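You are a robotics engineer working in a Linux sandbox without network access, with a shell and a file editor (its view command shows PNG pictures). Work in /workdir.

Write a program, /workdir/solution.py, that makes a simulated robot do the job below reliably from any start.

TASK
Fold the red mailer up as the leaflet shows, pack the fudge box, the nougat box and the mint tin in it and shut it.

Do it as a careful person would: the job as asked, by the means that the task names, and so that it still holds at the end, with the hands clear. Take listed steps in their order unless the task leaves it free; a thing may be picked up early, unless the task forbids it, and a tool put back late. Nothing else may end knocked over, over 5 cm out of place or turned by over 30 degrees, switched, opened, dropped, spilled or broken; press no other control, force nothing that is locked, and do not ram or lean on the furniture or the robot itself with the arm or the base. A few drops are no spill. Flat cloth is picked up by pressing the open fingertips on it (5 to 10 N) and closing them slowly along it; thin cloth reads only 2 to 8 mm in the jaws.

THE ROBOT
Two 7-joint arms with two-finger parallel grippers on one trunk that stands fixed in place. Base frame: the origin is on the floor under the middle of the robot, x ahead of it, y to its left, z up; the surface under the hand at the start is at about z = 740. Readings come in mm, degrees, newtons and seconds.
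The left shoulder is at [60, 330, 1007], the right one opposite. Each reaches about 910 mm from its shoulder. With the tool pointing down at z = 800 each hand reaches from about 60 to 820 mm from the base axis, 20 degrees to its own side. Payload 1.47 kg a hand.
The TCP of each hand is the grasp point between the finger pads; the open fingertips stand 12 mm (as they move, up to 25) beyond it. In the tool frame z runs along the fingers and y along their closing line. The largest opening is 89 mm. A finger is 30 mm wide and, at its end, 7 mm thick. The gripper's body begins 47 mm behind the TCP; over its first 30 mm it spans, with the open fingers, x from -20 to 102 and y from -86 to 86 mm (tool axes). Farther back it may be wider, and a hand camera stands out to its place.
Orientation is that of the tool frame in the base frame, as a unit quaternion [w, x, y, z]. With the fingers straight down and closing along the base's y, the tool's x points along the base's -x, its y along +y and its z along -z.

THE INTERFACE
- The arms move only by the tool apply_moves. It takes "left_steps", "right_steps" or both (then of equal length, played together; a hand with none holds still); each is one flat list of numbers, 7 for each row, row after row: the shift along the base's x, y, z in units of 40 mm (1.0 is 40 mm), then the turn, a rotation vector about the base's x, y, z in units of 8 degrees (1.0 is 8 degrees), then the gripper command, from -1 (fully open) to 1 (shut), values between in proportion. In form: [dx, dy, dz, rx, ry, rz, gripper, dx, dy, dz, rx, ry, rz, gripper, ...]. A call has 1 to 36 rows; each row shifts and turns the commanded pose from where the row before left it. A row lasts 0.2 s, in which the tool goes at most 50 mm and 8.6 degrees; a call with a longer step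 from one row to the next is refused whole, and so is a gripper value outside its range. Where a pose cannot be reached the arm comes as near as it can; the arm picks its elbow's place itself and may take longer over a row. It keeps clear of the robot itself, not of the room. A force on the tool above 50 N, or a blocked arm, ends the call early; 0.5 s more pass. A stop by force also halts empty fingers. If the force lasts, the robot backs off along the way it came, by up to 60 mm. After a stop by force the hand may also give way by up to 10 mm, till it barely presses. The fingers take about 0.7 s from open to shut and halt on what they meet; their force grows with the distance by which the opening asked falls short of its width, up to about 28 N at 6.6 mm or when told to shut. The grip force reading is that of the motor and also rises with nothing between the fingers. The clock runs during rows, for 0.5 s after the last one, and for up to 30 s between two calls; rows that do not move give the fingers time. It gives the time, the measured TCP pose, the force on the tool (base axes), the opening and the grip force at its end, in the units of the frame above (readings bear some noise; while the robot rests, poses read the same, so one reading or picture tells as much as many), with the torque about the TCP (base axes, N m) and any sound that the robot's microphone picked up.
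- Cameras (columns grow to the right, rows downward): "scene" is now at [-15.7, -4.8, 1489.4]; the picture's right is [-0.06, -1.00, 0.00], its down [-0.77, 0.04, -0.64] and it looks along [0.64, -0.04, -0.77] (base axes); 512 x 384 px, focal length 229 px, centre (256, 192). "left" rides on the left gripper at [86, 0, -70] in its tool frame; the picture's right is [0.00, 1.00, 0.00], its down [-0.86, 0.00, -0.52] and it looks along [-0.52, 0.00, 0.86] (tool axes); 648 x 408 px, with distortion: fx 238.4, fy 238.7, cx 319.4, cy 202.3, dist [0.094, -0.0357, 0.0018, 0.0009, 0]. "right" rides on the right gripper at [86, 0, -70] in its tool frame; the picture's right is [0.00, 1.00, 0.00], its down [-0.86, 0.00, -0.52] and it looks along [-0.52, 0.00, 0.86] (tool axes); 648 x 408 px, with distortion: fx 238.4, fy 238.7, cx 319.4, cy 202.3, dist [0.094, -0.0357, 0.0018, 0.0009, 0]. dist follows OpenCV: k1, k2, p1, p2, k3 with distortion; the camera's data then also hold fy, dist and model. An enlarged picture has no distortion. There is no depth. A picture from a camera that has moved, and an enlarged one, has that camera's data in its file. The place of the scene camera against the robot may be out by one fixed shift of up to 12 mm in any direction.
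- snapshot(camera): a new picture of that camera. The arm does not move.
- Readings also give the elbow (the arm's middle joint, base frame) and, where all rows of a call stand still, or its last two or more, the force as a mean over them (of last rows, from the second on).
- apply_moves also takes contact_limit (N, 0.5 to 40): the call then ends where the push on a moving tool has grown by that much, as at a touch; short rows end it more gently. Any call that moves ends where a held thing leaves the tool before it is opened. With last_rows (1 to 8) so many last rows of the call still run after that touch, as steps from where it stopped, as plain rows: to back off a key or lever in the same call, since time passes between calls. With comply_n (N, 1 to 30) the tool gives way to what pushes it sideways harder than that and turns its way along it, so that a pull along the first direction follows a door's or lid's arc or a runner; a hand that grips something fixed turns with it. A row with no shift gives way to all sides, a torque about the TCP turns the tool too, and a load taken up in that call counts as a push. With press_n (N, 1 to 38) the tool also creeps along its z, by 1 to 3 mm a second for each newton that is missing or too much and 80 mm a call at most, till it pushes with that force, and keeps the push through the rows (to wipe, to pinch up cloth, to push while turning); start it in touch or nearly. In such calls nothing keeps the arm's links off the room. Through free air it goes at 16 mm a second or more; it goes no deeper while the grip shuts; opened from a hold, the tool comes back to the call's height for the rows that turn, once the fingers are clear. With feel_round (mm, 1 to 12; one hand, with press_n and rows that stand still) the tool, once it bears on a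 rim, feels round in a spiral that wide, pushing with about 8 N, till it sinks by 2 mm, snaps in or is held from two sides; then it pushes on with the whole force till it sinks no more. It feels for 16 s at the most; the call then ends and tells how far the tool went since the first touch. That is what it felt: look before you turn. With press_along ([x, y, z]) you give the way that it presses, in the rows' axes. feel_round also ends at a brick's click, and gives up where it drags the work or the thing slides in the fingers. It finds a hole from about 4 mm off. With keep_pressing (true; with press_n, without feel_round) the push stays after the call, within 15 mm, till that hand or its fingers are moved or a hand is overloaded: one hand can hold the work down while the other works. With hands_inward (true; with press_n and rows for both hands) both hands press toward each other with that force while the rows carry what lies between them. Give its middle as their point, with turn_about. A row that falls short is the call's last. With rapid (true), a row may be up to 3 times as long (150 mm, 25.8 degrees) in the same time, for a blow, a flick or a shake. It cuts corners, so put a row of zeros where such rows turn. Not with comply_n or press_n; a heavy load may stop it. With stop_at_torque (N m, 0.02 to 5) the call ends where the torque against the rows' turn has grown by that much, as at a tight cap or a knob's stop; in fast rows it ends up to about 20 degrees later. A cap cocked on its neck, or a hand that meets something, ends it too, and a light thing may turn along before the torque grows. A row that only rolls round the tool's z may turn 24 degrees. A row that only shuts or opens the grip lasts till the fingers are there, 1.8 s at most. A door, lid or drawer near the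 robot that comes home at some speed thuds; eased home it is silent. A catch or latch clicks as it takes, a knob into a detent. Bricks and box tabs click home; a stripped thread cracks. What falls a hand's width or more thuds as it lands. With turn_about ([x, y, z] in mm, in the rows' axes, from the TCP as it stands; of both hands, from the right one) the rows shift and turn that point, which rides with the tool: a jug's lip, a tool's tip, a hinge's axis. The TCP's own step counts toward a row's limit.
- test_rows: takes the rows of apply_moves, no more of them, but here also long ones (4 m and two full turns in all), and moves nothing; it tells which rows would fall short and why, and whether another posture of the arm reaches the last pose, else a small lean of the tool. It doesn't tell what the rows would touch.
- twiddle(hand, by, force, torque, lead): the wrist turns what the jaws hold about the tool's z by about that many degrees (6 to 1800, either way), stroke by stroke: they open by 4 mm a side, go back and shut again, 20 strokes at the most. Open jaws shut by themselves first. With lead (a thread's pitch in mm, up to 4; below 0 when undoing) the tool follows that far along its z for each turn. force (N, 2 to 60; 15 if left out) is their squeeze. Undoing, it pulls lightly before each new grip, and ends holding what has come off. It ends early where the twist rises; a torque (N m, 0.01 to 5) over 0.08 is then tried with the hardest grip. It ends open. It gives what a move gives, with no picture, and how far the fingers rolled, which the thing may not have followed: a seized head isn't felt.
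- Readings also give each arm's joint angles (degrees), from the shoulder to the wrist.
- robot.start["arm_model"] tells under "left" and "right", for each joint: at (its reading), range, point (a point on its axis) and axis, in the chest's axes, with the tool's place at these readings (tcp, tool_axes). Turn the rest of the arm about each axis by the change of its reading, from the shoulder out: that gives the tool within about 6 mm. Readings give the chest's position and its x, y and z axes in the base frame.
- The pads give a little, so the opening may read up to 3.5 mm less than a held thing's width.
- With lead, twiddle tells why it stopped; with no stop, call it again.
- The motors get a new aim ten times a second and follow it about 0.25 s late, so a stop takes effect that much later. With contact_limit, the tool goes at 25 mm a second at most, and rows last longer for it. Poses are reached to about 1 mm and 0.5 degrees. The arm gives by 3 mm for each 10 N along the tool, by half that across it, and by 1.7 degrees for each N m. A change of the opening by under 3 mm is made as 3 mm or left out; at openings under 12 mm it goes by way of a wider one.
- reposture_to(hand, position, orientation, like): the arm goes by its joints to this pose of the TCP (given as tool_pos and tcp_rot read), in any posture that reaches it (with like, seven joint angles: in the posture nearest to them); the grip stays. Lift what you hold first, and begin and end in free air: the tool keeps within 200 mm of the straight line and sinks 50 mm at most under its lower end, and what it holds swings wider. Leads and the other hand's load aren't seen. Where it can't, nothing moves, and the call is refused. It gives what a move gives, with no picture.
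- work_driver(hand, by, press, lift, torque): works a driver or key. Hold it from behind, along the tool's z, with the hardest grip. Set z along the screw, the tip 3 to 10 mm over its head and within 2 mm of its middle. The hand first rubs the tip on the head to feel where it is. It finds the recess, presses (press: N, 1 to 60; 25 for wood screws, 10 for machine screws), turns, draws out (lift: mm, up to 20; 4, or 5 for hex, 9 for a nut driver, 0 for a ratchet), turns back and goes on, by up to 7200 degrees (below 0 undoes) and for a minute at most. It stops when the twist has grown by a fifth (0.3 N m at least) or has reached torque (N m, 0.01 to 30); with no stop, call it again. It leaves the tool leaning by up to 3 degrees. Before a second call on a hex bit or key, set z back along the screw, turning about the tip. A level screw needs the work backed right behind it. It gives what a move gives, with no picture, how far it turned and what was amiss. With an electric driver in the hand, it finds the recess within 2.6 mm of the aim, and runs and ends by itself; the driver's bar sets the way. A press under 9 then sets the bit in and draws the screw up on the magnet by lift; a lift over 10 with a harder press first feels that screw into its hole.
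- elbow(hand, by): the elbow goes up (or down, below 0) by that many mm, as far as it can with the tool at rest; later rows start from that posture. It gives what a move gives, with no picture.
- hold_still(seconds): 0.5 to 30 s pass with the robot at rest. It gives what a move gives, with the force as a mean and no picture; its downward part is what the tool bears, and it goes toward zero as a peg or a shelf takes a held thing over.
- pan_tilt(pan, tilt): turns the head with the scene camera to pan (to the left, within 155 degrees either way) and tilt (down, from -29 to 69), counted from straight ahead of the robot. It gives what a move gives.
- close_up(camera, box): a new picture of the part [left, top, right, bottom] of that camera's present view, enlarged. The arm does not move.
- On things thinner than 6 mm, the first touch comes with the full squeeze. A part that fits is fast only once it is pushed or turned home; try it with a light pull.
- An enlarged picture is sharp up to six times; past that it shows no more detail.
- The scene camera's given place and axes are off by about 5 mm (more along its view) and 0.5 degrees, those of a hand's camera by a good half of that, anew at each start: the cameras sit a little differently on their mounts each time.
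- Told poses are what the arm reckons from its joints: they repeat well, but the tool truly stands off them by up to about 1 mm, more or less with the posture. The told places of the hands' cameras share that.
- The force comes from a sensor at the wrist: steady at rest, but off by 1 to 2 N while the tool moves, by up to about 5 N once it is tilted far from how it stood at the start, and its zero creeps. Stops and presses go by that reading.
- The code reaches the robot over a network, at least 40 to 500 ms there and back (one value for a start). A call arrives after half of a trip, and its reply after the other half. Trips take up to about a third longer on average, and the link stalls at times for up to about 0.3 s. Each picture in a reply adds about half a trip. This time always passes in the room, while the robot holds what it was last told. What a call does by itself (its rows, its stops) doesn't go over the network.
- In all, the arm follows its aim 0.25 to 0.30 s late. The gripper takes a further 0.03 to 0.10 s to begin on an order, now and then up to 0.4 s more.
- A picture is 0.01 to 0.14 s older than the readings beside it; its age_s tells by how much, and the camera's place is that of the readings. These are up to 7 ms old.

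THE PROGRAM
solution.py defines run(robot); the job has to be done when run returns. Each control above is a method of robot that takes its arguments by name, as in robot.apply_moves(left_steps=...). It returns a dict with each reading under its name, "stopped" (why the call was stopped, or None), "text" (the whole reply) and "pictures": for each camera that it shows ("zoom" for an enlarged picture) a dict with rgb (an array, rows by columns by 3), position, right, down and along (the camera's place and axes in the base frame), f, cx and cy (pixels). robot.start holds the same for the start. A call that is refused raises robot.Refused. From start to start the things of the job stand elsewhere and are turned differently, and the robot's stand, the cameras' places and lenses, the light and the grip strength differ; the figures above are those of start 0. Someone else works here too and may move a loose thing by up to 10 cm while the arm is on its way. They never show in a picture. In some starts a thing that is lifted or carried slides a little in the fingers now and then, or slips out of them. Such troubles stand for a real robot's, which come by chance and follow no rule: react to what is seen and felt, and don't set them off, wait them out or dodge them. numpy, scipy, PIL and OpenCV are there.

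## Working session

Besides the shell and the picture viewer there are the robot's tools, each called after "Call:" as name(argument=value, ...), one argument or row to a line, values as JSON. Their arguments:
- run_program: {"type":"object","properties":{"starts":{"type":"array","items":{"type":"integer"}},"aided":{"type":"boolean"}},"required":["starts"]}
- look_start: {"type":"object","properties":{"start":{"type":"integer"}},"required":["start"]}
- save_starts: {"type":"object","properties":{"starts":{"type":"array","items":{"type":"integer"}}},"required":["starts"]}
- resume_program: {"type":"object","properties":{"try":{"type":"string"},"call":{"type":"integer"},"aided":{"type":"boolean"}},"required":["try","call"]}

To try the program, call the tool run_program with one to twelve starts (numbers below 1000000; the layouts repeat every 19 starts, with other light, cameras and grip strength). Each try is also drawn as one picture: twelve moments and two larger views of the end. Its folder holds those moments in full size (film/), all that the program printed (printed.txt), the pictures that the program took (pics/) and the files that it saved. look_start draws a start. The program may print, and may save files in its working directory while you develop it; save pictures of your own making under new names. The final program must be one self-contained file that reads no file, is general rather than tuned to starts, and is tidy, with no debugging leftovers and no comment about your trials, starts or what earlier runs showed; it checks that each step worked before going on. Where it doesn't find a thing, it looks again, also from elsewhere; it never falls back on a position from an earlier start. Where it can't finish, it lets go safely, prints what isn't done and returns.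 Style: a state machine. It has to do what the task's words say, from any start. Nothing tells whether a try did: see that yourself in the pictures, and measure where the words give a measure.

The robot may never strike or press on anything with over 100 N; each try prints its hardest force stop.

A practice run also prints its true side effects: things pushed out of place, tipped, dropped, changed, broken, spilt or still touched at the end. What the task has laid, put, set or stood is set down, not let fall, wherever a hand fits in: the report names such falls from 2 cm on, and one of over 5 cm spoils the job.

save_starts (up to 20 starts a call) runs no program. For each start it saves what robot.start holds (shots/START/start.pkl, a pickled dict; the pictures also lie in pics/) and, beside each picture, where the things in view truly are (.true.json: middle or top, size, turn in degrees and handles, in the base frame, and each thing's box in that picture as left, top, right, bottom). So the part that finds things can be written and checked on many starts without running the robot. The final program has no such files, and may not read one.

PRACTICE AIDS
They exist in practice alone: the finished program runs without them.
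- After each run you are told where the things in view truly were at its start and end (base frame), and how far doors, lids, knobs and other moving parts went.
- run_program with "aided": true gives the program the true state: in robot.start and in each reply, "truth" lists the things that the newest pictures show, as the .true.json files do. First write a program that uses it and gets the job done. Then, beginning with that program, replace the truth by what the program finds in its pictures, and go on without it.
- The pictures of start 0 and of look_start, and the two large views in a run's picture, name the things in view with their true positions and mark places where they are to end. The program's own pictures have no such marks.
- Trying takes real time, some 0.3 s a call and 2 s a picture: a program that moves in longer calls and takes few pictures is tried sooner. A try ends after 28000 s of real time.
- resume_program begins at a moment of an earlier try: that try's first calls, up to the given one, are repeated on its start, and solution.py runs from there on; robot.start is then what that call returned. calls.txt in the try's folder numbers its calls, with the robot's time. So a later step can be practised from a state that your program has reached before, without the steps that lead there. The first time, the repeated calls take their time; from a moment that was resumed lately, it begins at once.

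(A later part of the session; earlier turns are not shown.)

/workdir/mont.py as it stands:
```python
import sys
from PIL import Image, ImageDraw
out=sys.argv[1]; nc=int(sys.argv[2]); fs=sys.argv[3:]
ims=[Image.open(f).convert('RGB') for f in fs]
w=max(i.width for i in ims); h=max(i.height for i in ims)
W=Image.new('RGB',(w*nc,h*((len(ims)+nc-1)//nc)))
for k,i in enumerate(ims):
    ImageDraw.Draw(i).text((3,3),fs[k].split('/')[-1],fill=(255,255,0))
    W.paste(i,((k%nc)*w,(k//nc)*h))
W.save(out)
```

View /workdir/pics/m.png

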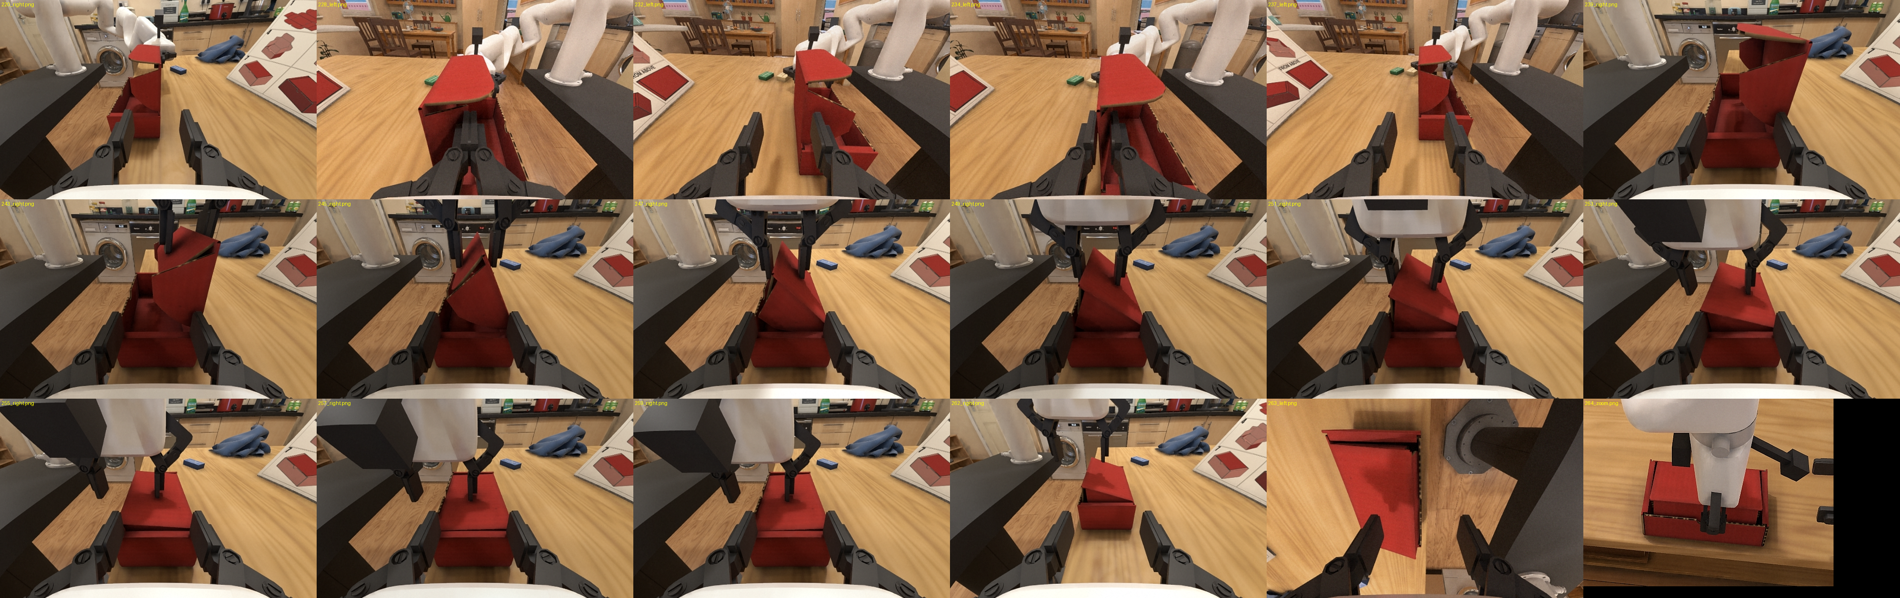

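```bash
cd /workdir && cat src/core.py && cat b.sh last.sh
```

```text
import numpy as np
import cv2
from scipy.spatial.transform import Rotation

# ---------------------------------------------------------------- geometry

MIRROR = np.diag([1.0, -1.0, 1.0])
AXES = {"x": (1.0, 0.0, 0.0), "y": (0.0, 1.0, 0.0), "z": (0.0, 0.0, 1.0)}
OPEN = 88.9
POSTURE = [-30.0, 25.0, 55.0, 125.0, 0.0, 55.0, -90.0]  # elbow outward, every joint far from its ends


def sin(deg):
    return np.sin(np.radians(deg))


def cos(deg):
    return np.cos(np.radians(deg))


def rot(axis, deg):
    axis = np.array(AXES[axis] if isinstance(axis, str) else axis, float)
    return Rotation.from_rotvec(axis * np.radians(deg)).as_matrix()


def from_quat(q):
    return Rotation.from_quat([q[1], q[2], q[3], q[0]]).as_matrix()


def turn_between(a, b):
    """Rotation vector, in degrees, that takes orientation a to b."""
    return np.degrees(Rotation.from_matrix(b @ a.T).as_rotvec())


def tool(camera, back=0.0, out=0.0):
    """Fingers down with the camera at that azimuth, the wrist then leaning out (+Y) and back (+X)."""
    return rot("y", back) @ rot("x", -out) @ rot("z", camera) @ np.diag([1.0, -1.0, -1.0])


def tip_length(opening):
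    """How far the fingertips stand beyond the TCP; the fingers swing on 55 mm links."""
    return np.sqrt(55.0 ** 2 - (opening / 2 - 8.9) ** 2) - 29.6


class Frame:
    def __init__(self, origin=(0, 0, 0), axes=np.eye(3)):
        self.origin = np.array(origin, float)
        self.axes = np.array(axes, float)

    @property
    def yaw(self):
        return np.degrees(np.arctan2(self.axes[1, 0], self.axes[0, 0]))

    def out(self, points):
        return np.asarray(points, float) @ self.axes.T + self.origin

    def into(self, points):
        return (np.asarray(points, float) - self.origin) @ self.axes

    def turned(self, axis, deg, about=(0, 0, 0)):
        """The frame turned about one of its own axes, laid through its point `about`."""
        axes = self.axes @ rot(axis, deg)
        return Frame(self.out(about) - axes @ np.array(about, float), axes)


class Pose:
    """The fingertips' middle, shifted by `offset` (tool axes), at `point`; written for the left hand."""

    def __init__(self, point, axes, opening, offset=(0, 0, 0)):
        self.point = np.array(point, float)
        self.axes = axes
        self.opening = opening
        self.offset = np.array(offset, float)

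    def moved(self, shift=(0, 0, 0), draw=0.0, opening=None):
        """The same pose shifted, drawn back along the fingers, or with another opening."""
        return Pose(self.point + shift - draw * self.axes[:, 2], self.axes,
                    self.opening if opening is None else opening, self.offset)


class Trouble(Exception):
    """A step did not work."""


# ---------------------------------------------------------------- arms

class Hand:
    def __init__(self, name, side):
        self.name = name
        self.side = side
        self.flip = np.eye(3) if side > 0 else MIRROR
        self.position = self.axes = self.opening = None

    def target(self, pose, frame):
        """TCP position, axes and opening in the base frame."""
        axes = frame.axes @ self.flip @ pose.axes @ self.flip
        reach = self.flip @ pose.offset + (0, 0, tip_length(pose.opening))
        return frame.out(self.flip @ pose.point) - axes @ reach, axes, pose.opening


class Arms:
    def __init__(self, robot):
        self.robot = robot
        self.left, self.right = Hand("left", 1), Hand("right", -1)
        self.hands = (self.left, self.right)
        self.reply = robot.start if "left_tool_pos" in robot.start else robot.hold_still(seconds=0.5)
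        for hand in self.hands:
            self.adopt(hand)
            self.hand_opening(hand)

    def hand_opening(self, hand):
        hand.opening = 0.0 if self.read(hand, "grasp_force") > 15 else float(self.read(hand, "opening"))

    def other(self, hand):
        return self.right if hand is self.left else self.left

    def read(self, hand, what):
        return np.array(self.reply[f"{hand.name}_{what}"], float)

    def adopt(self, hand):
        hand.position = self.read(hand, "tool_pos")
        hand.axes = from_quat(self.read(hand, "tcp_rot"))

    def tip(self, hand, frame, offset=(0, 0, 0)):
        """Where the fingertips are, as a Pose would give it."""
        reach = hand.flip @ np.array(offset, float) + (0, 0, tip_length(self.read(hand, "opening")))
        point = self.read(hand, "tool_pos") + from_quat(self.read(hand, "tcp_rot")) @ reach
        return hand.flip @ frame.into(point)

    def force(self, hand, frame):
        return hand.flip @ (self.read(hand, "ft_force") @ frame.axes)

    def wait(self, seconds):
        self.reply = self.robot.hold_still(seconds=seconds)

    def move(self, frame, paths, step=30.0, turn=7.5, touch=None):
        """Lead each hand through its poses, `step` mm a row. Returns whether a touch of `touch` N ended it."""
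        paths = {hand: path if isinstance(path, list) else [path] for hand, path in paths.items()}
        legs = [{hand: hand.target(path[min(k, len(path) - 1)], frame) for hand, path in paths.items()}
                for k in range(max(map(len, paths.values())))]
        return self.follow(legs, step, turn, touch)

    def follow(self, legs, step, turn, touch=None):
        hands = list(legs[0])
        marks = []
        now = {hand: (hand.position, hand.axes, hand.opening) for hand in hands}
        for leg in legs:
            count = int(np.ceil(max(1.0, *(np.linalg.norm(leg[h][0] - now[h][0]) / step for h in hands),
                                    *(np.linalg.norm(turn_between(now[h][1], leg[h][1])) / turn for h in hands))))
            for k in range(1, count + 1):
                marks.append({h: (now[h][0] + (leg[h][0] - now[h][0]) * k / count,
                                  Rotation.from_rotvec(np.radians(turn_between(now[h][1], leg[h][1])) * k / count)
                                  .as_matrix() @ now[h][1],
                                  now[h][2] + (leg[h][2] - now[h][2]) * k / count) for h in hands})
            now = leg
        for _ in range(6):
            marks, stop = self.play(marks, touch)
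            if not marks and not stop:
                return False
            if stop and "left the tool" not in stop:
                if touch:
                    return True
                raise Trouble(f"an arm was stopped: {stop}")
            marks = marks or [now]
        raise Trouble("an arm kept stopping")

    def play(self, marks, touch):
        """Send the marks as rows. Returns those not reached and why."""
        options = {"contact_limit": touch} if touch else {}
        while marks:
            batch, marks = marks[:36], marks[36:]
            steps = {}
            for hand in batch[0]:
                rows = []
                for mark in batch:
                    position, axes, opening = mark[hand]
                    rows += [*(position - hand.position) / 40, *turn_between(hand.axes, axes) / 8,
                             np.clip(1 - 2 * opening / OPEN, -1, 1)]
                    hand.position, hand.axes, hand.opening = position, axes, opening
                steps[hand.name + "_steps"] = [float(value) for value in rows]
            self.reply = self.robot.apply_moves(**steps, **options)
            if self.reply["stopped"]:
                for hand in batch[0]:
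                    self.adopt(hand)
                gaps = [sum(np.linalg.norm(mark[h][0] - h.position) + np.linalg.norm(turn_between(h.axes, mark[h][1]))
                            for h in mark) for mark in batch]
                return batch[int(np.argmin(gaps)):] + marks, str(self.reply["stopped"])
            if "out of reach" in self.reply["text"]:
                for hand in batch[0]:
                    self.adopt(hand)
                raise Trouble("a pose is out of reach")
        return [], None

    def unwind(self, hand, frame, pose):
        """Go to a pose in free air, into the posture that leaves the joints the most room."""
        position, axes, _ = hand.target(pose, frame)
        x, y, z, w = Rotation.from_matrix(axes).as_quat()
        self.reply = self.robot.reposture_to(hand=hand.name, position=[float(v) for v in position],
                                             orientation=[float(v) for v in (w, x, y, z)], like=POSTURE)
        self.adopt(hand)

    def grip(self, hand, opening):
        """Move the fingers alone and wait for them. Returns the opening that they come to."""
        hand.opening = opening
        self.play([{hand: (hand.position, hand.axes, opening)}], None)
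        return float(self.read(hand, "opening"))
cat src/core.py src/mech.py src/dev.py ${1:-e.py} > solution.py && python3 -m py_compile solution.py
d=$(ls -d runs/* | tail -1); cat $d/log.txt | tr -s ' '; tail -5 $d/printed.txt
fs=$(ls $d/pics/*.png | grep -v '/000_' | tail -${2:-12}); [ -n "$fs" ] && python3 mont.py pics/m.png ${1:-3} $fs
python3 -c "
from PIL import Image
i=Image.open('pics/m.png'); i.thumbnail((1900,1500)); i.save('pics/m.png')"
```

```bash
cd /workdir && cat src/mech.py && cat src/dev.py && cat e.py
```

```text
# ---------------------------------------------------------------- the job

CARD = 2.5
FINGER = np.array([(0, 0, 0), (0, 4, 0), (0, 13, -8.5)])  # a fingertip's outline, from its pad's edge
HALF_X, HALF_Y, WALL = 46.5, 88.0, 58.0


def on_front_wall(angle, along, normal=0.0, y=0.0):
    """A point `along` the front wall from its crease and `normal` off its middle plane, inward."""
    return np.array([-HALF_X - along * cos(angle) + normal * sin(angle), y,
                     CARD / 2 + along * sin(angle) + normal * cos(angle)])


def on_back_wall(angle, along, normal=0.0, y=0.0):
    return on_front_wall(angle, along, normal, y) * (-1, 1, 1)


class Job:
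    def __init__(self, robot):
        self.arms = Arms(robot)
        self.box = Frame((0, 0, 740))

    def go(self, hand, path, **options):
        return self.arms.move(self.box, {hand: path}, **options)

    def drag(self, goal):
        hand = self.arms.left
        press = Pose((20, 0, CARD), tool(0), 70)
        self.go(hand, press.moved((0, 0, 15)))
        self.go(hand, press.moved((0, 0, -4)), step=4)
        st(self, 'press')
        self.arms.move(goal, {hand: press.moved((0, 0, -4))}, step=8, turn=2.5)
        self.box = goal
        st(self, 'dragged')
        self.go(hand, press.moved((0, 0, 15)), step=8)

    def raise_front_wall(self):
        holder, lifter = self.arms.left, self.arms.right
        y = 30.0
        hold = Pose((17, -y, CARD), tool(0, 35), 70, (15, 0, 0))

        def under(angle, overlap):
            lean = np.interp(angle, (0, 90, 135), (35, 38, 45))
            axes = tool(-90, -lean)
            if angle < 90 - lean:
                point = on_front_wall(angle, WALL, -CARD / 2, y) + overlap * axes[:, 2]
            else:
                point = on_front_wall(angle, WALL - overlap, -CARD / 2, y)
            return Pose(point, axes, 28, (0, 14, 0))

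        start = under(0, 14)
        self.arms.move(self.box, {holder: hold.moved((0, 0, 12)), lifter: start.moved((-25, 0, 30))})
        self.go(holder, hold.moved((-4, 0, -9)), step=4)
        self.go(lifter, [start.moved((-20, 0, 0)), start.moved((-4, 0, 0))], step=8)
        st(self, 'under')
        self.go(lifter, [under(a, np.interp(a, (0, 55), (14, 11))) for a in (10, 20, 35, 55, 75, 95, 115, 128, 138)], step=5)
        st(self, 'over')
        self.arms.wait(8)
        self.go(lifter, [under(a, 11) for a in (120, 100, 80, 65)] + [under(65, 11).moved(draw=50)], step=10)
        self.go(holder, hold.moved((0, 0, 30)), step=10)


    def handle(self, angle, opening=0.0):
        """The grip on the front wall, with the wall at that angle."""
        return Pose(on_front_wall(angle, 27, 0, 40), tool(-90, angle - 90, 32), opening)

    def take_handle(self, hand, angle):
        grip = self.handle(angle, 36)
        self.go(hand, [grip.moved(draw=70), grip], step=15)
        self.arms.grip(hand, 0)
        st(self, 'gripped')

    def leave_handle(self, hand, angle):
        self.go(hand, self.handle(angle), turn=4)
        self.arms.grip(hand, 36)
        self.go(hand, self.handle(angle, 36).moved(draw=70), step=15)

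    def raise_back_wall(self, front, edge, work):
        holder, lifter = self.arms.right, self.arms.left

        def behind(angle):
            return Pose(on_back_wall(angle, 176, -9, 52), tool(-90, 0, 65), 0)

        start = behind(9)
        self.take_handle(holder, front)
        self.box = Frame((edge + 21, work.origin[1], work.origin[2]))
        self.arms.move(self.box, {holder: self.handle(85), lifter: start.moved((0, 60, 60))}, step=15)
        self.arms.move(self.box.turned("y", -13, (-21, 0, 0)), {holder: self.handle(90)}, turn=3)
        st(self, 'tilted'); see(self, 'right', tag='tilted')
        self.go(lifter, [start.moved((0, 50, 0)), start], step=15)
        self.go(holder, self.handle(85), turn=3)
        self.box = work
        self.arms.move(self.box, {holder: self.handle(85), lifter: start}, step=10)
        self.leave_handle(holder, front)
        see(self, 'right', tag='on peg')
        press = Pose((-2, 10, CARD), tool(-90, 0, 15), 0, (-15, 0, 0))
        self.go(holder, [press.moved((0, 25, 75)), press.moved((0, 0, 15))])
        self.go(holder, press.moved((0, 0, -6)), step=4)
        self.go(lifter, [behind(a) for a in range(15, 81, 5)], step=16)
        st(self, 80)
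        see(self, 'right', tag='80')
        self.go(lifter, [behind(a) for a in range(75, 34, -5)], step=16)
        side = Pose((0, 170, CARD), tool(-90, 0, 35), 50, (-15, 0, 0))
        self.go(holder, [press.moved((0, 5, 20)), press.moved((0, 80, 40)), side.moved((0, 0, 15))])
        see(self, 'right', tag='rest')
        self.go(holder, side.moved((0, -3, -7)), step=4)
        for b in (80, 120, 140, 150, 160):
            self.go(lifter, [behind(a) for a in range({80: 40, 120: 85, 140: 125}.get(b, b - 5), b + 1, 5)], step=16)
            st(self, b)
            see(self, 'right', tag=b)
        self.arms.wait(8)
        self.go(lifter, [behind(a) for a in range(155, 69, -5)] + [behind(70).moved((0, 100, 0))], step=16)
        self.go(holder, side.moved((0, 0, 40)), step=10)

    def fold_ear(self, hand, end, wall, far):
        """Sweep an ear (end: -1 front, +1 back) round its crease with a fingertip's corner."""
        def round_crease(angle, radius=30.0):
            point = on_front_wall(wall, 23, radius * sin(angle), 85 + radius * cos(angle)) * (-end, 1, 1)
            swing = np.interp(angle, (20, 100), (0, 25)) if end > 0 else 0
            return Pose(point, rot("z", swing) @ tool(-90, 0, 55 if end > 0 else 45), 0, (15, 0, 0))

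        start = round_crease(-40, 38)
        self.go(hand, [start.moved((0, 60, 25)), start])
        self.go(hand, [round_crease(a) for a in range(-10, far + 1, 10)], step=6)
        st(self, 'ear'); see(self, self.arms.other(hand).name)
        self.arms.wait(6)
        self.go(hand, [round_crease(a) for a in range(far - 20, 49, -20)], step=12)
        self.go(hand, round_crease(50).moved((0, 70, 25)))
        see(self, self.arms.other(hand).name)

    def fold_side(self, hand):
        """Raise a side wall with the inner finger and roll it over, the outer finger backing it."""
        holder = self.arms.other(hand)
        x = -8.0
        profile = np.array([(0, 0, 0), (0, -4, 0), (0, -13, -8.5)])

        def against(point, normal, lean, opening):
            axes = tool(-180, 0, lean)
            contact = profile[np.argmin(profile @ axes.T @ normal)]
            return Pose(point, axes, opening, contact - (0, opening / 2, 0))

        def raising(angle):
            along, normal = np.array([0, cos(angle), sin(angle)]), np.array([0, sin(angle), -cos(angle)])
            lean = np.interp(angle, (20, 70), (38, 18))
            crease = np.array([x, HALF_Y, CARD / 2]) + normal * CARD / 2
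            if angle < 90 - lean:
                return Pose(crease + 121.5 * along, tool(-180, 0, lean), 0, (0, -13, -16))
            return against(crease + 108 * along, normal, lean, 0)

        def rolling(angle):
            along, normal = np.array([0, -sin(angle), cos(angle)]), np.array([0, cos(angle), sin(angle)])
            crease = np.array([x, HALF_Y - 6.5 * sin(angle / 2), 59.75 + 6.5 * cos(angle / 2)])
            point = crease + 42 * along + normal * CARD / 2
            lean = np.interp(angle, (0, 90, 150), (18, 15, 0))
            opening = (92 - point[1]) / cos(lean) if angle >= 90 else np.interp(angle, (0, 60), (0, 53))
            return against(point, normal, lean, opening)

        start = raising(13)
        self.go(hand, start.moved((0, 25, 40)))
        self.arms.move(self.box.turned("x", 7.5 * hand.side, (0, -95 * hand.side, 0)), {holder: self.handle(90)}, turn=2)
        see(self, holder.name, tag='rolled')
        self.go(hand, [start.moved((0, 20, 0)), start], step=10)
        self.go(holder, self.handle(90).moved((0, 0, -2)), turn=2)
        st(self, 'down')
        self.go(hand, [raising(a) for a in range(20, 91, 10)] + [rolling(a) for a in (15, 30, 45)], step=10)
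        self.go(hand, [rolling(a) for a in (60, 75, 90, 105, 120, 135, 150, 160, 168, 175)], step=5)
        end = rolling(180)
        self.go(hand, Pose((x, 84.75, end.point[2]), end.axes, 12), step=2)
        self.arms.grip(hand, 0)
        st(self, 'pinched')
        for down in (4, 8, 12, 16):
            self.go(hand, Pose((x, 84.75, end.point[2] - down), end.axes, 0), step=2)
            st(self, down); see(self, holder.name)
        self.arms.grip(hand, 26)
        self.go(hand, Pose((x, 84.75, 85), end.axes, 26), step=15)
        see(self, hand.name)

    def right_back_wall(self, hand):
        """Push the back wall upright from behind."""
        def behind(angle, y=66.0):
            return Pose(on_back_wall(angle, 38, -CARD / 2, y), tool(-90, 0, 80), 0, (0, 13, 0))

        self.go(hand, [behind(55, 165), behind(55)], step=20)
        self.go(hand, [behind(75), behind(93)], step=4)
        st(self, 'upright'); see(self, self.arms.other(hand).name)
        self.arms.wait(5)
        self.go(hand, [behind(70), behind(65, 165)], step=15)
        see(self, self.arms.other(hand).name)

    def lid_frame(self, wall, slope):
        """Origin on the lid's crease, Z up the lid, X out of its back."""
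        return Frame(self.box.out(on_back_wall(wall, WALL)), self.box.axes @ rot("y", 90 - slope))

    def swung(self, part, angle, opening=None):
        """The front finger on a wing or the flap, folded to that angle; in the lid's frame.

        Unless the opening is given, the rear finger keeps behind the lid and backs it at the last.
        """
        crease, outward, lean, ahead, aside = {"wing": ((0, 77, 52), (0, 1, 0), 88, 36, 32),
                                               "flap": ((0, -10, 89.5), (0, 0, 1), 0, 40, 34)}[part]
        axes, outward, forward = tool(-90, 0, lean), np.array(outward, float), np.array([-1.0, 0, 0])
        normal = outward * sin(angle) - forward * cos(angle)
        point = crease + aside * cos(angle) * outward + ahead * sin(angle) * forward + normal * CARD / 2
        if opening is None:
            opening = ahead + 14.0 if angle < 100 else np.interp(angle, (100, 130), (14, 2)) - point[0]
        outline = FINGER if opening else np.vstack([FINGER, FINGER * (1, -1, 1)])
        return Pose(point, axes, opening, outline[np.argmin(outline @ axes.T @ normal)] + (0, opening / 2, 0))

    def crease(self, hand, lid, part, far, hold):
        """Bend a wing or the flap over with shut fingers."""
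        start = self.swung(part, 0, 0).moved((14, 0, 0))
        self.arms.move(lid, {hand: [start.moved(draw=50), start]}, step=20)
        self.arms.move(lid, {hand: [self.swung(part, a, 0) for a in np.linspace(0, far, 9)]}, step=7)
        st(self, part + ' creased'); see(self, hand.name)
        if hold:
            self.arms.wait(hold)
        self.arms.move(lid, {hand: [self.swung(part, a, 0) for a in (115, 90, 65, 40)]}, step=12)

    def fold_wing(self, hand, lid):
        self.crease(hand, lid, "wing", 140, 0)
        self.arms.move(lid, {hand: self.swung("wing", 40)}, step=12)
        self.arms.grip(hand, hand.opening)
        see(self, hand.name)
        self.arms.move(lid, {hand: [self.swung("wing", a) for a in (60, 80, 100, 115, 130, 145, 165)]}, step=6)
        st(self, 'wing'); see(self, hand.name)
        self.arms.wait(4)
        back = [self.swung("wing", a) for a in (140, 120, 100, 75)]
        self.arms.move(lid, {hand: back + [back[-1].moved(draw=70)]}, step=12)
        see(self, hand.name)

    def fold_lid_parts(self, wall, slope):
        left, right = self.arms.hands
        lid = self.lid_frame(wall, slope)
        hold = Pose((0, 60, 54), tool(-90, 0, 88), 44)
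        between = Pose((40, 170, 160), tool(-90, 0, 50), 0)
        self.arms.move(lid, {left: [hold.moved(draw=90), hold.moved(draw=12)], right: between}, step=20)
        self.arms.move(lid, {left: hold.moved(opening=14)}, step=4)
        self.arms.grip(left, 0)
        st(self, 'lid held')
        self.crease(right, lid, "flap", 152, 4)
        self.arms.move(lid, {right: [self.swung("flap", 40, 0).moved(draw=40), between]})
        self.fold_wing(right, lid)
        down = Pose((0, 84, 61), tool(-90, 0, 86), 70, (-15, 0, 0))
        self.go(right, [down.moved((0, 50, 8)), down.moved((0, 0, 8))], step=15)
        self.go(right, down.moved((0, 0, -7)), step=3)
        st(self, 'held down')
        self.arms.grip(left, 20)
        self.arms.move(lid, {left: [hold.moved(draw=25, opening=20), hold.moved(draw=85, opening=30)]}, step=15)
        self.fold_wing(left, lid)
        self.arms.move(lid, {left: between})

    def vee(self, lid, flap, depth, wall=88.0):
        """Upright fingers astride the lid's front crease: one on the lid, one on the flap."""
        crease = on_back_wall(wall, WALL) + 89.5 * np.array([-cos(lid), 0, sin(lid)])
        rear = crease[0] + (depth * cos(lid) + CARD / 2) / sin(lid)
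        front = crease[0] - (depth * cos(flap - lid) + CARD / 2) / sin(flap - lid)
        return Pose(((rear + front) / 2, -10, crease[2] - depth), tool(-90), rear - front)

    def shut_lid(self, wall, slope):
        left, right = self.arms.hands
        down = Pose((0, 84, 61), tool(-90, 0, 86), 70, (-15, 0, 0))
        first = self.vee(180 - slope, 215 - slope, 20, wall)
        wide = first.moved((8, 0, 0), opening=first.opening + 20)
        self.go(left, [wide.moved((0, 0, 60)), wide.moved((0, 0, 25))])
        self.go(left, [wide, first], step=6)
        st(self, 'vee'); see(self, 'right')
        for way in ((60, 115, 26), (42, 120, 25), (32, 120, 23), (22, 112, 18)):
            self.go(left, self.vee(*way), step=6)
            st(self, way); see(self, 'right')
        for x, z in ((5, 70), (-5, 63), (-10, 57), (-10, 53)):
            self.go(left, Pose((x, -10, z), tool(-90), 75, (0, -37.5, 0)), step=4)
            st(self, z); see(self, 'right')
        self.go(left, Pose((-10, -10, 110), tool(-90), 75, (0, -37.5, 0)), step=10)
        self.go(right, [down.moved((0, 0, 5)), down.moved((0, 70, 15))], step=10)
        see(self, 'right'); see(self, 'left')

# ================================================================ DEV ONLY
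import json, time
np.set_printoptions(suppress=True, linewidth=200)
def log(*a):
    open('log.txt','a').write(' '.join(str(np.round(x,1)) if isinstance(x,(np.ndarray,float)) else str(x) for x in a)+'\n')
def hand_boxes(op):
    t=tip_length(op); w=52+34*op/89; B=[]
    for s in (1,-1):
        for x,y0,y1,z0,z1 in ((15.5,op/2,op/2+6,t-40,t),(8.5,op/2,op/2+13,t-55,t-8.5),(17,max(op/2-5,0),w,-80,t-58),(12,op/2,op/2+26,t-60,t-44)):
            B.append(((-x,min(s*y0,s*y1),z0),(x,max(s*y0,s*y1),z1)))
    B+=[((-20,-50,-77),(20,50,-47)),((-37,-50,-150),(37,50,-77)),((68,-22,-105),(103,22,-62)),((36,-15,-128),(90,15,-100)),((-56,-25,-120),(-32,25,-80)),((-42,-42,-290),(42,42,-150))]
    return np.array(B,float)
def box_pts(B,st=7):
    P=[]
    for lo,hi in B:
        g=[np.linspace(a,b,max(2,int((b-a)/st)+1)) for a,b in zip(lo,hi)]
        G=np.stack(np.meshgrid(*g,indexing='ij'),-1).reshape(-1,3)
        P.append(G[(np.isclose(G,lo)|np.isclose(G,hi)).sum(1)>=2])
    return np.vstack(P)
def box_dist(P,B):
    d=np.maximum(B[None,:,0]-P[:,None],P[:,None]-B[None,:,1])
    return (np.linalg.norm(np.maximum(d,0),axis=2)+np.minimum(d.max(2),0)).min()
def hand_gap(a,b):
    Ba,Bb=hand_boxes(a[2]),hand_boxes(b[2])
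    return min(box_dist((box_pts(Ba)@a[1].T+a[0]-b[0])@b[1],Bb),box_dist((box_pts(Bb)@b[1].T+b[0]-a[0])@a[1],Ba))
class Spy:
    def __init__(s,r):
        s.r=r; s.n=0; s.start=r.start; s.Refused=r.Refused; s.T={}; s.new={}; s.take(r.start); s.clock=0
    def take(s,rep):
        if rep.get('truth'):
            s.new={t['name']:t for t in rep['truth']}; s.T.update(s.new)
        s.clock=rep.get('clock',getattr(s,'clock',0))
    def __getattr__(s,k):
        f=getattr(s.r,k)
        def g(**kw):
            rep=f(**kw); s.n+=1; s.take(rep)
            if rep.get('stopped') and 'contact_limit' not in kw: log(f'#{s.n} STOP',str(rep['stopped'])[:90])
            for l in rep.get('text','').split('\n'):
                if 'sound' in l or 'click' in l or 'thud' in l or ('reach' in l and 'joints allow' not in l): log(f'#{s.n}',l[:200])
            for h in ('left','right'):
                q=rep.get(h+'_joint angles')
                if q is not None and k=='apply_moves' and h+'_steps' in kw:
                    q=np.array(q); m=np.minimum(q-np.array([-175,-116,-175,-3,-175,-95,-175]),np.array([175,118,175,181,175,178,175])-q)
                    open('q.txt','a').write(f'{s.n} {h} {np.round(q).astype(int).tolist()}\n')
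                    if m.min()<12: log(f'#{s.n} JOINT',h,np.round(q).astype(int))
            return rep
        return g
    def angles(s):
        return ' '.join(f"{''.join(w[0] for w in n.split()[2:]) if n!='red mailer lid' else 'lid'}={t['now']:.0f}" for n,t in sorted(s.new.items()) if 'now' in t)
_play=Arms.play
def play(self,marks,touch):
    cur={h:(h.position,h.axes,h.opening) for h in self.hands}; g=1e9
    for m in marks[::2]+marks[-1:]:
        cur.update(m); g=min(g,hand_gap(*cur.values()))
    if g<8: log(f'#{self.robot.n+1} HAND GAP',float(g))
    if g<-3: raise Trouble('hands would collide')
    return _play(self,marks,touch)
Arms.play=play
def st(J,tag=''):
    A=J.arms
    log(f'#{A.robot.n}',tag,*[x for h in A.hands for x in (h.name[0].upper(),A.tip(h,J.box),A.force(h,J.box),float(A.read(h,'opening')))])
def qs(J): log('   q',*[np.round(J.arms.read(h,'joint angles')).astype(int) for h in J.arms.hands])
def see(J,cam='left',setbox=False,tag=''):
    r=J.arms.robot
    if cam=='scene':
        if not hasattr(J,'sc'): J.sc=(r.start.get('pictures') or {}).get('scene') or r.snapshot(camera='scene')['pictures']['scene']
        c=J.sc; d=J.box.out((20,0,40))-c['position']; z=d@c['along']; u=c['f']*d@c['right']/z+c['cx']; v=c['f']*d@c['down']/z+c['cy']; k=190*c['f']/z
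        r.close_up(camera='scene',box=[int(u-k),int(v-k*.75),int(u+k),int(v+k*.75)])
    else: r.snapshot(camera=cam)
    t=r.new.get('red mailer')
    if t:
        log(f'#{r.n} see',tag,'off',J.box.into(t['centre']),float(t['yaw']+90-J.box.yaw),'tilt',t['tilt'],r.angles())
        if setbox: J.box=Frame(t['centre'][:2]+[740.],rot('z',t['yaw']+90))
    else: log(f'#{r.n} see',tag,r.angles())
def run(robot):
    try: main(robot)
    except Trouble as e: log('TROUBLE',e)
def main(robot):
    J=Job(Spy(robot)); A=J.arms; T=A.robot.T; L,R=A.left,A.right
    see(J,'left',setbox=True); st(J); qs(J)
    J.right_back_wall(R)
    J.go(R,[Pose((-10,220,120),tool(-90,0,35),0),Pose((-10,220,120),tool(-180,0,20),0)]); qs(J)
    J.fold_side(R)
    J.leave_handle(L,90)
    high=Pose((0,230,200),tool(-90,0,35),0)
    A.move(J.box,{L:high,R:high})
    J.take_handle(R,90)
    J.go(L,Pose((-8,230,120),tool(-180,0,20),0))
    J.fold_side(L)
    J.go(L,high)
    J.leave_handle(R,90)
    A.move(J.box,{R:Pose((40,200,130),tool(-90,0,80),44),L:Pose((40,200,130),tool(-90,0,80),44)}); qs(J)
    see(J,'scene',setbox=True); see(J,'left'); see(J,'right')
    bw=T['red mailer back wall']['now']; lid=T['red mailer lid']['now']; log(bw,lid)
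    if bw<80 or T['red mailer left outer wall']['now']<85: return
    J.fold_lid_parts(bw,bw+lid); qs(J)
    see(J,'right',setbox=True)
    bw=T['red mailer back wall']['now']
    J.shut_lid(bw,bw+T['red mailer lid']['now'])
    see(J,'scene')
```

```bash
cd /workdir && ls runs | tail -5 && ls runs/032_start4 runs/032_start4/pics | head -80
```

```text
028_start4
029_start4
030_start4
031_start4
032_start4
runs/032_start4:
calls.txt
film
film.png
log.txt
pics
printed.txt
q.txt
solution.py

runs/032_start4/pics:
126_left.json
126_left.png
127_left.json
127_left.png
130_left.json
130_left.png
134_left.json
134_left.png
138_left.json
138_left.png
148_left.json
148_left.png
150_left.json
150_left.png
152_left.json
152_left.png
154_left.json
154_left.png
158_right.json
158_right.png
169_right.json
169_right.png
178_right.json
178_right.png
180_right.json
180_right.png
182_right.json
182_right.png
184_right.json
184_right.png
188_left.json
188_left.png
194_scene.json
194_scene.png
195_zoom.json
195_zoom.png
196_left.json
196_left.png
197_right.json
197_right.png
203_right.json
203_right.png
210_right.json
210_right.png
214_right.json
214_right.png
217_right.json
217_right.png
220_right.json
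220_right.png
228_left.json
228_left.png
232_left.json
232_left.png
234_left.json
234_left.png
237_left.json
237_left.png
239_right.json
239_right.png
243_right.json
243_right.png
245_right.json
245_right.png
247_right.json
247_right.png
249_right.json
249_right.png
251_right.json
```

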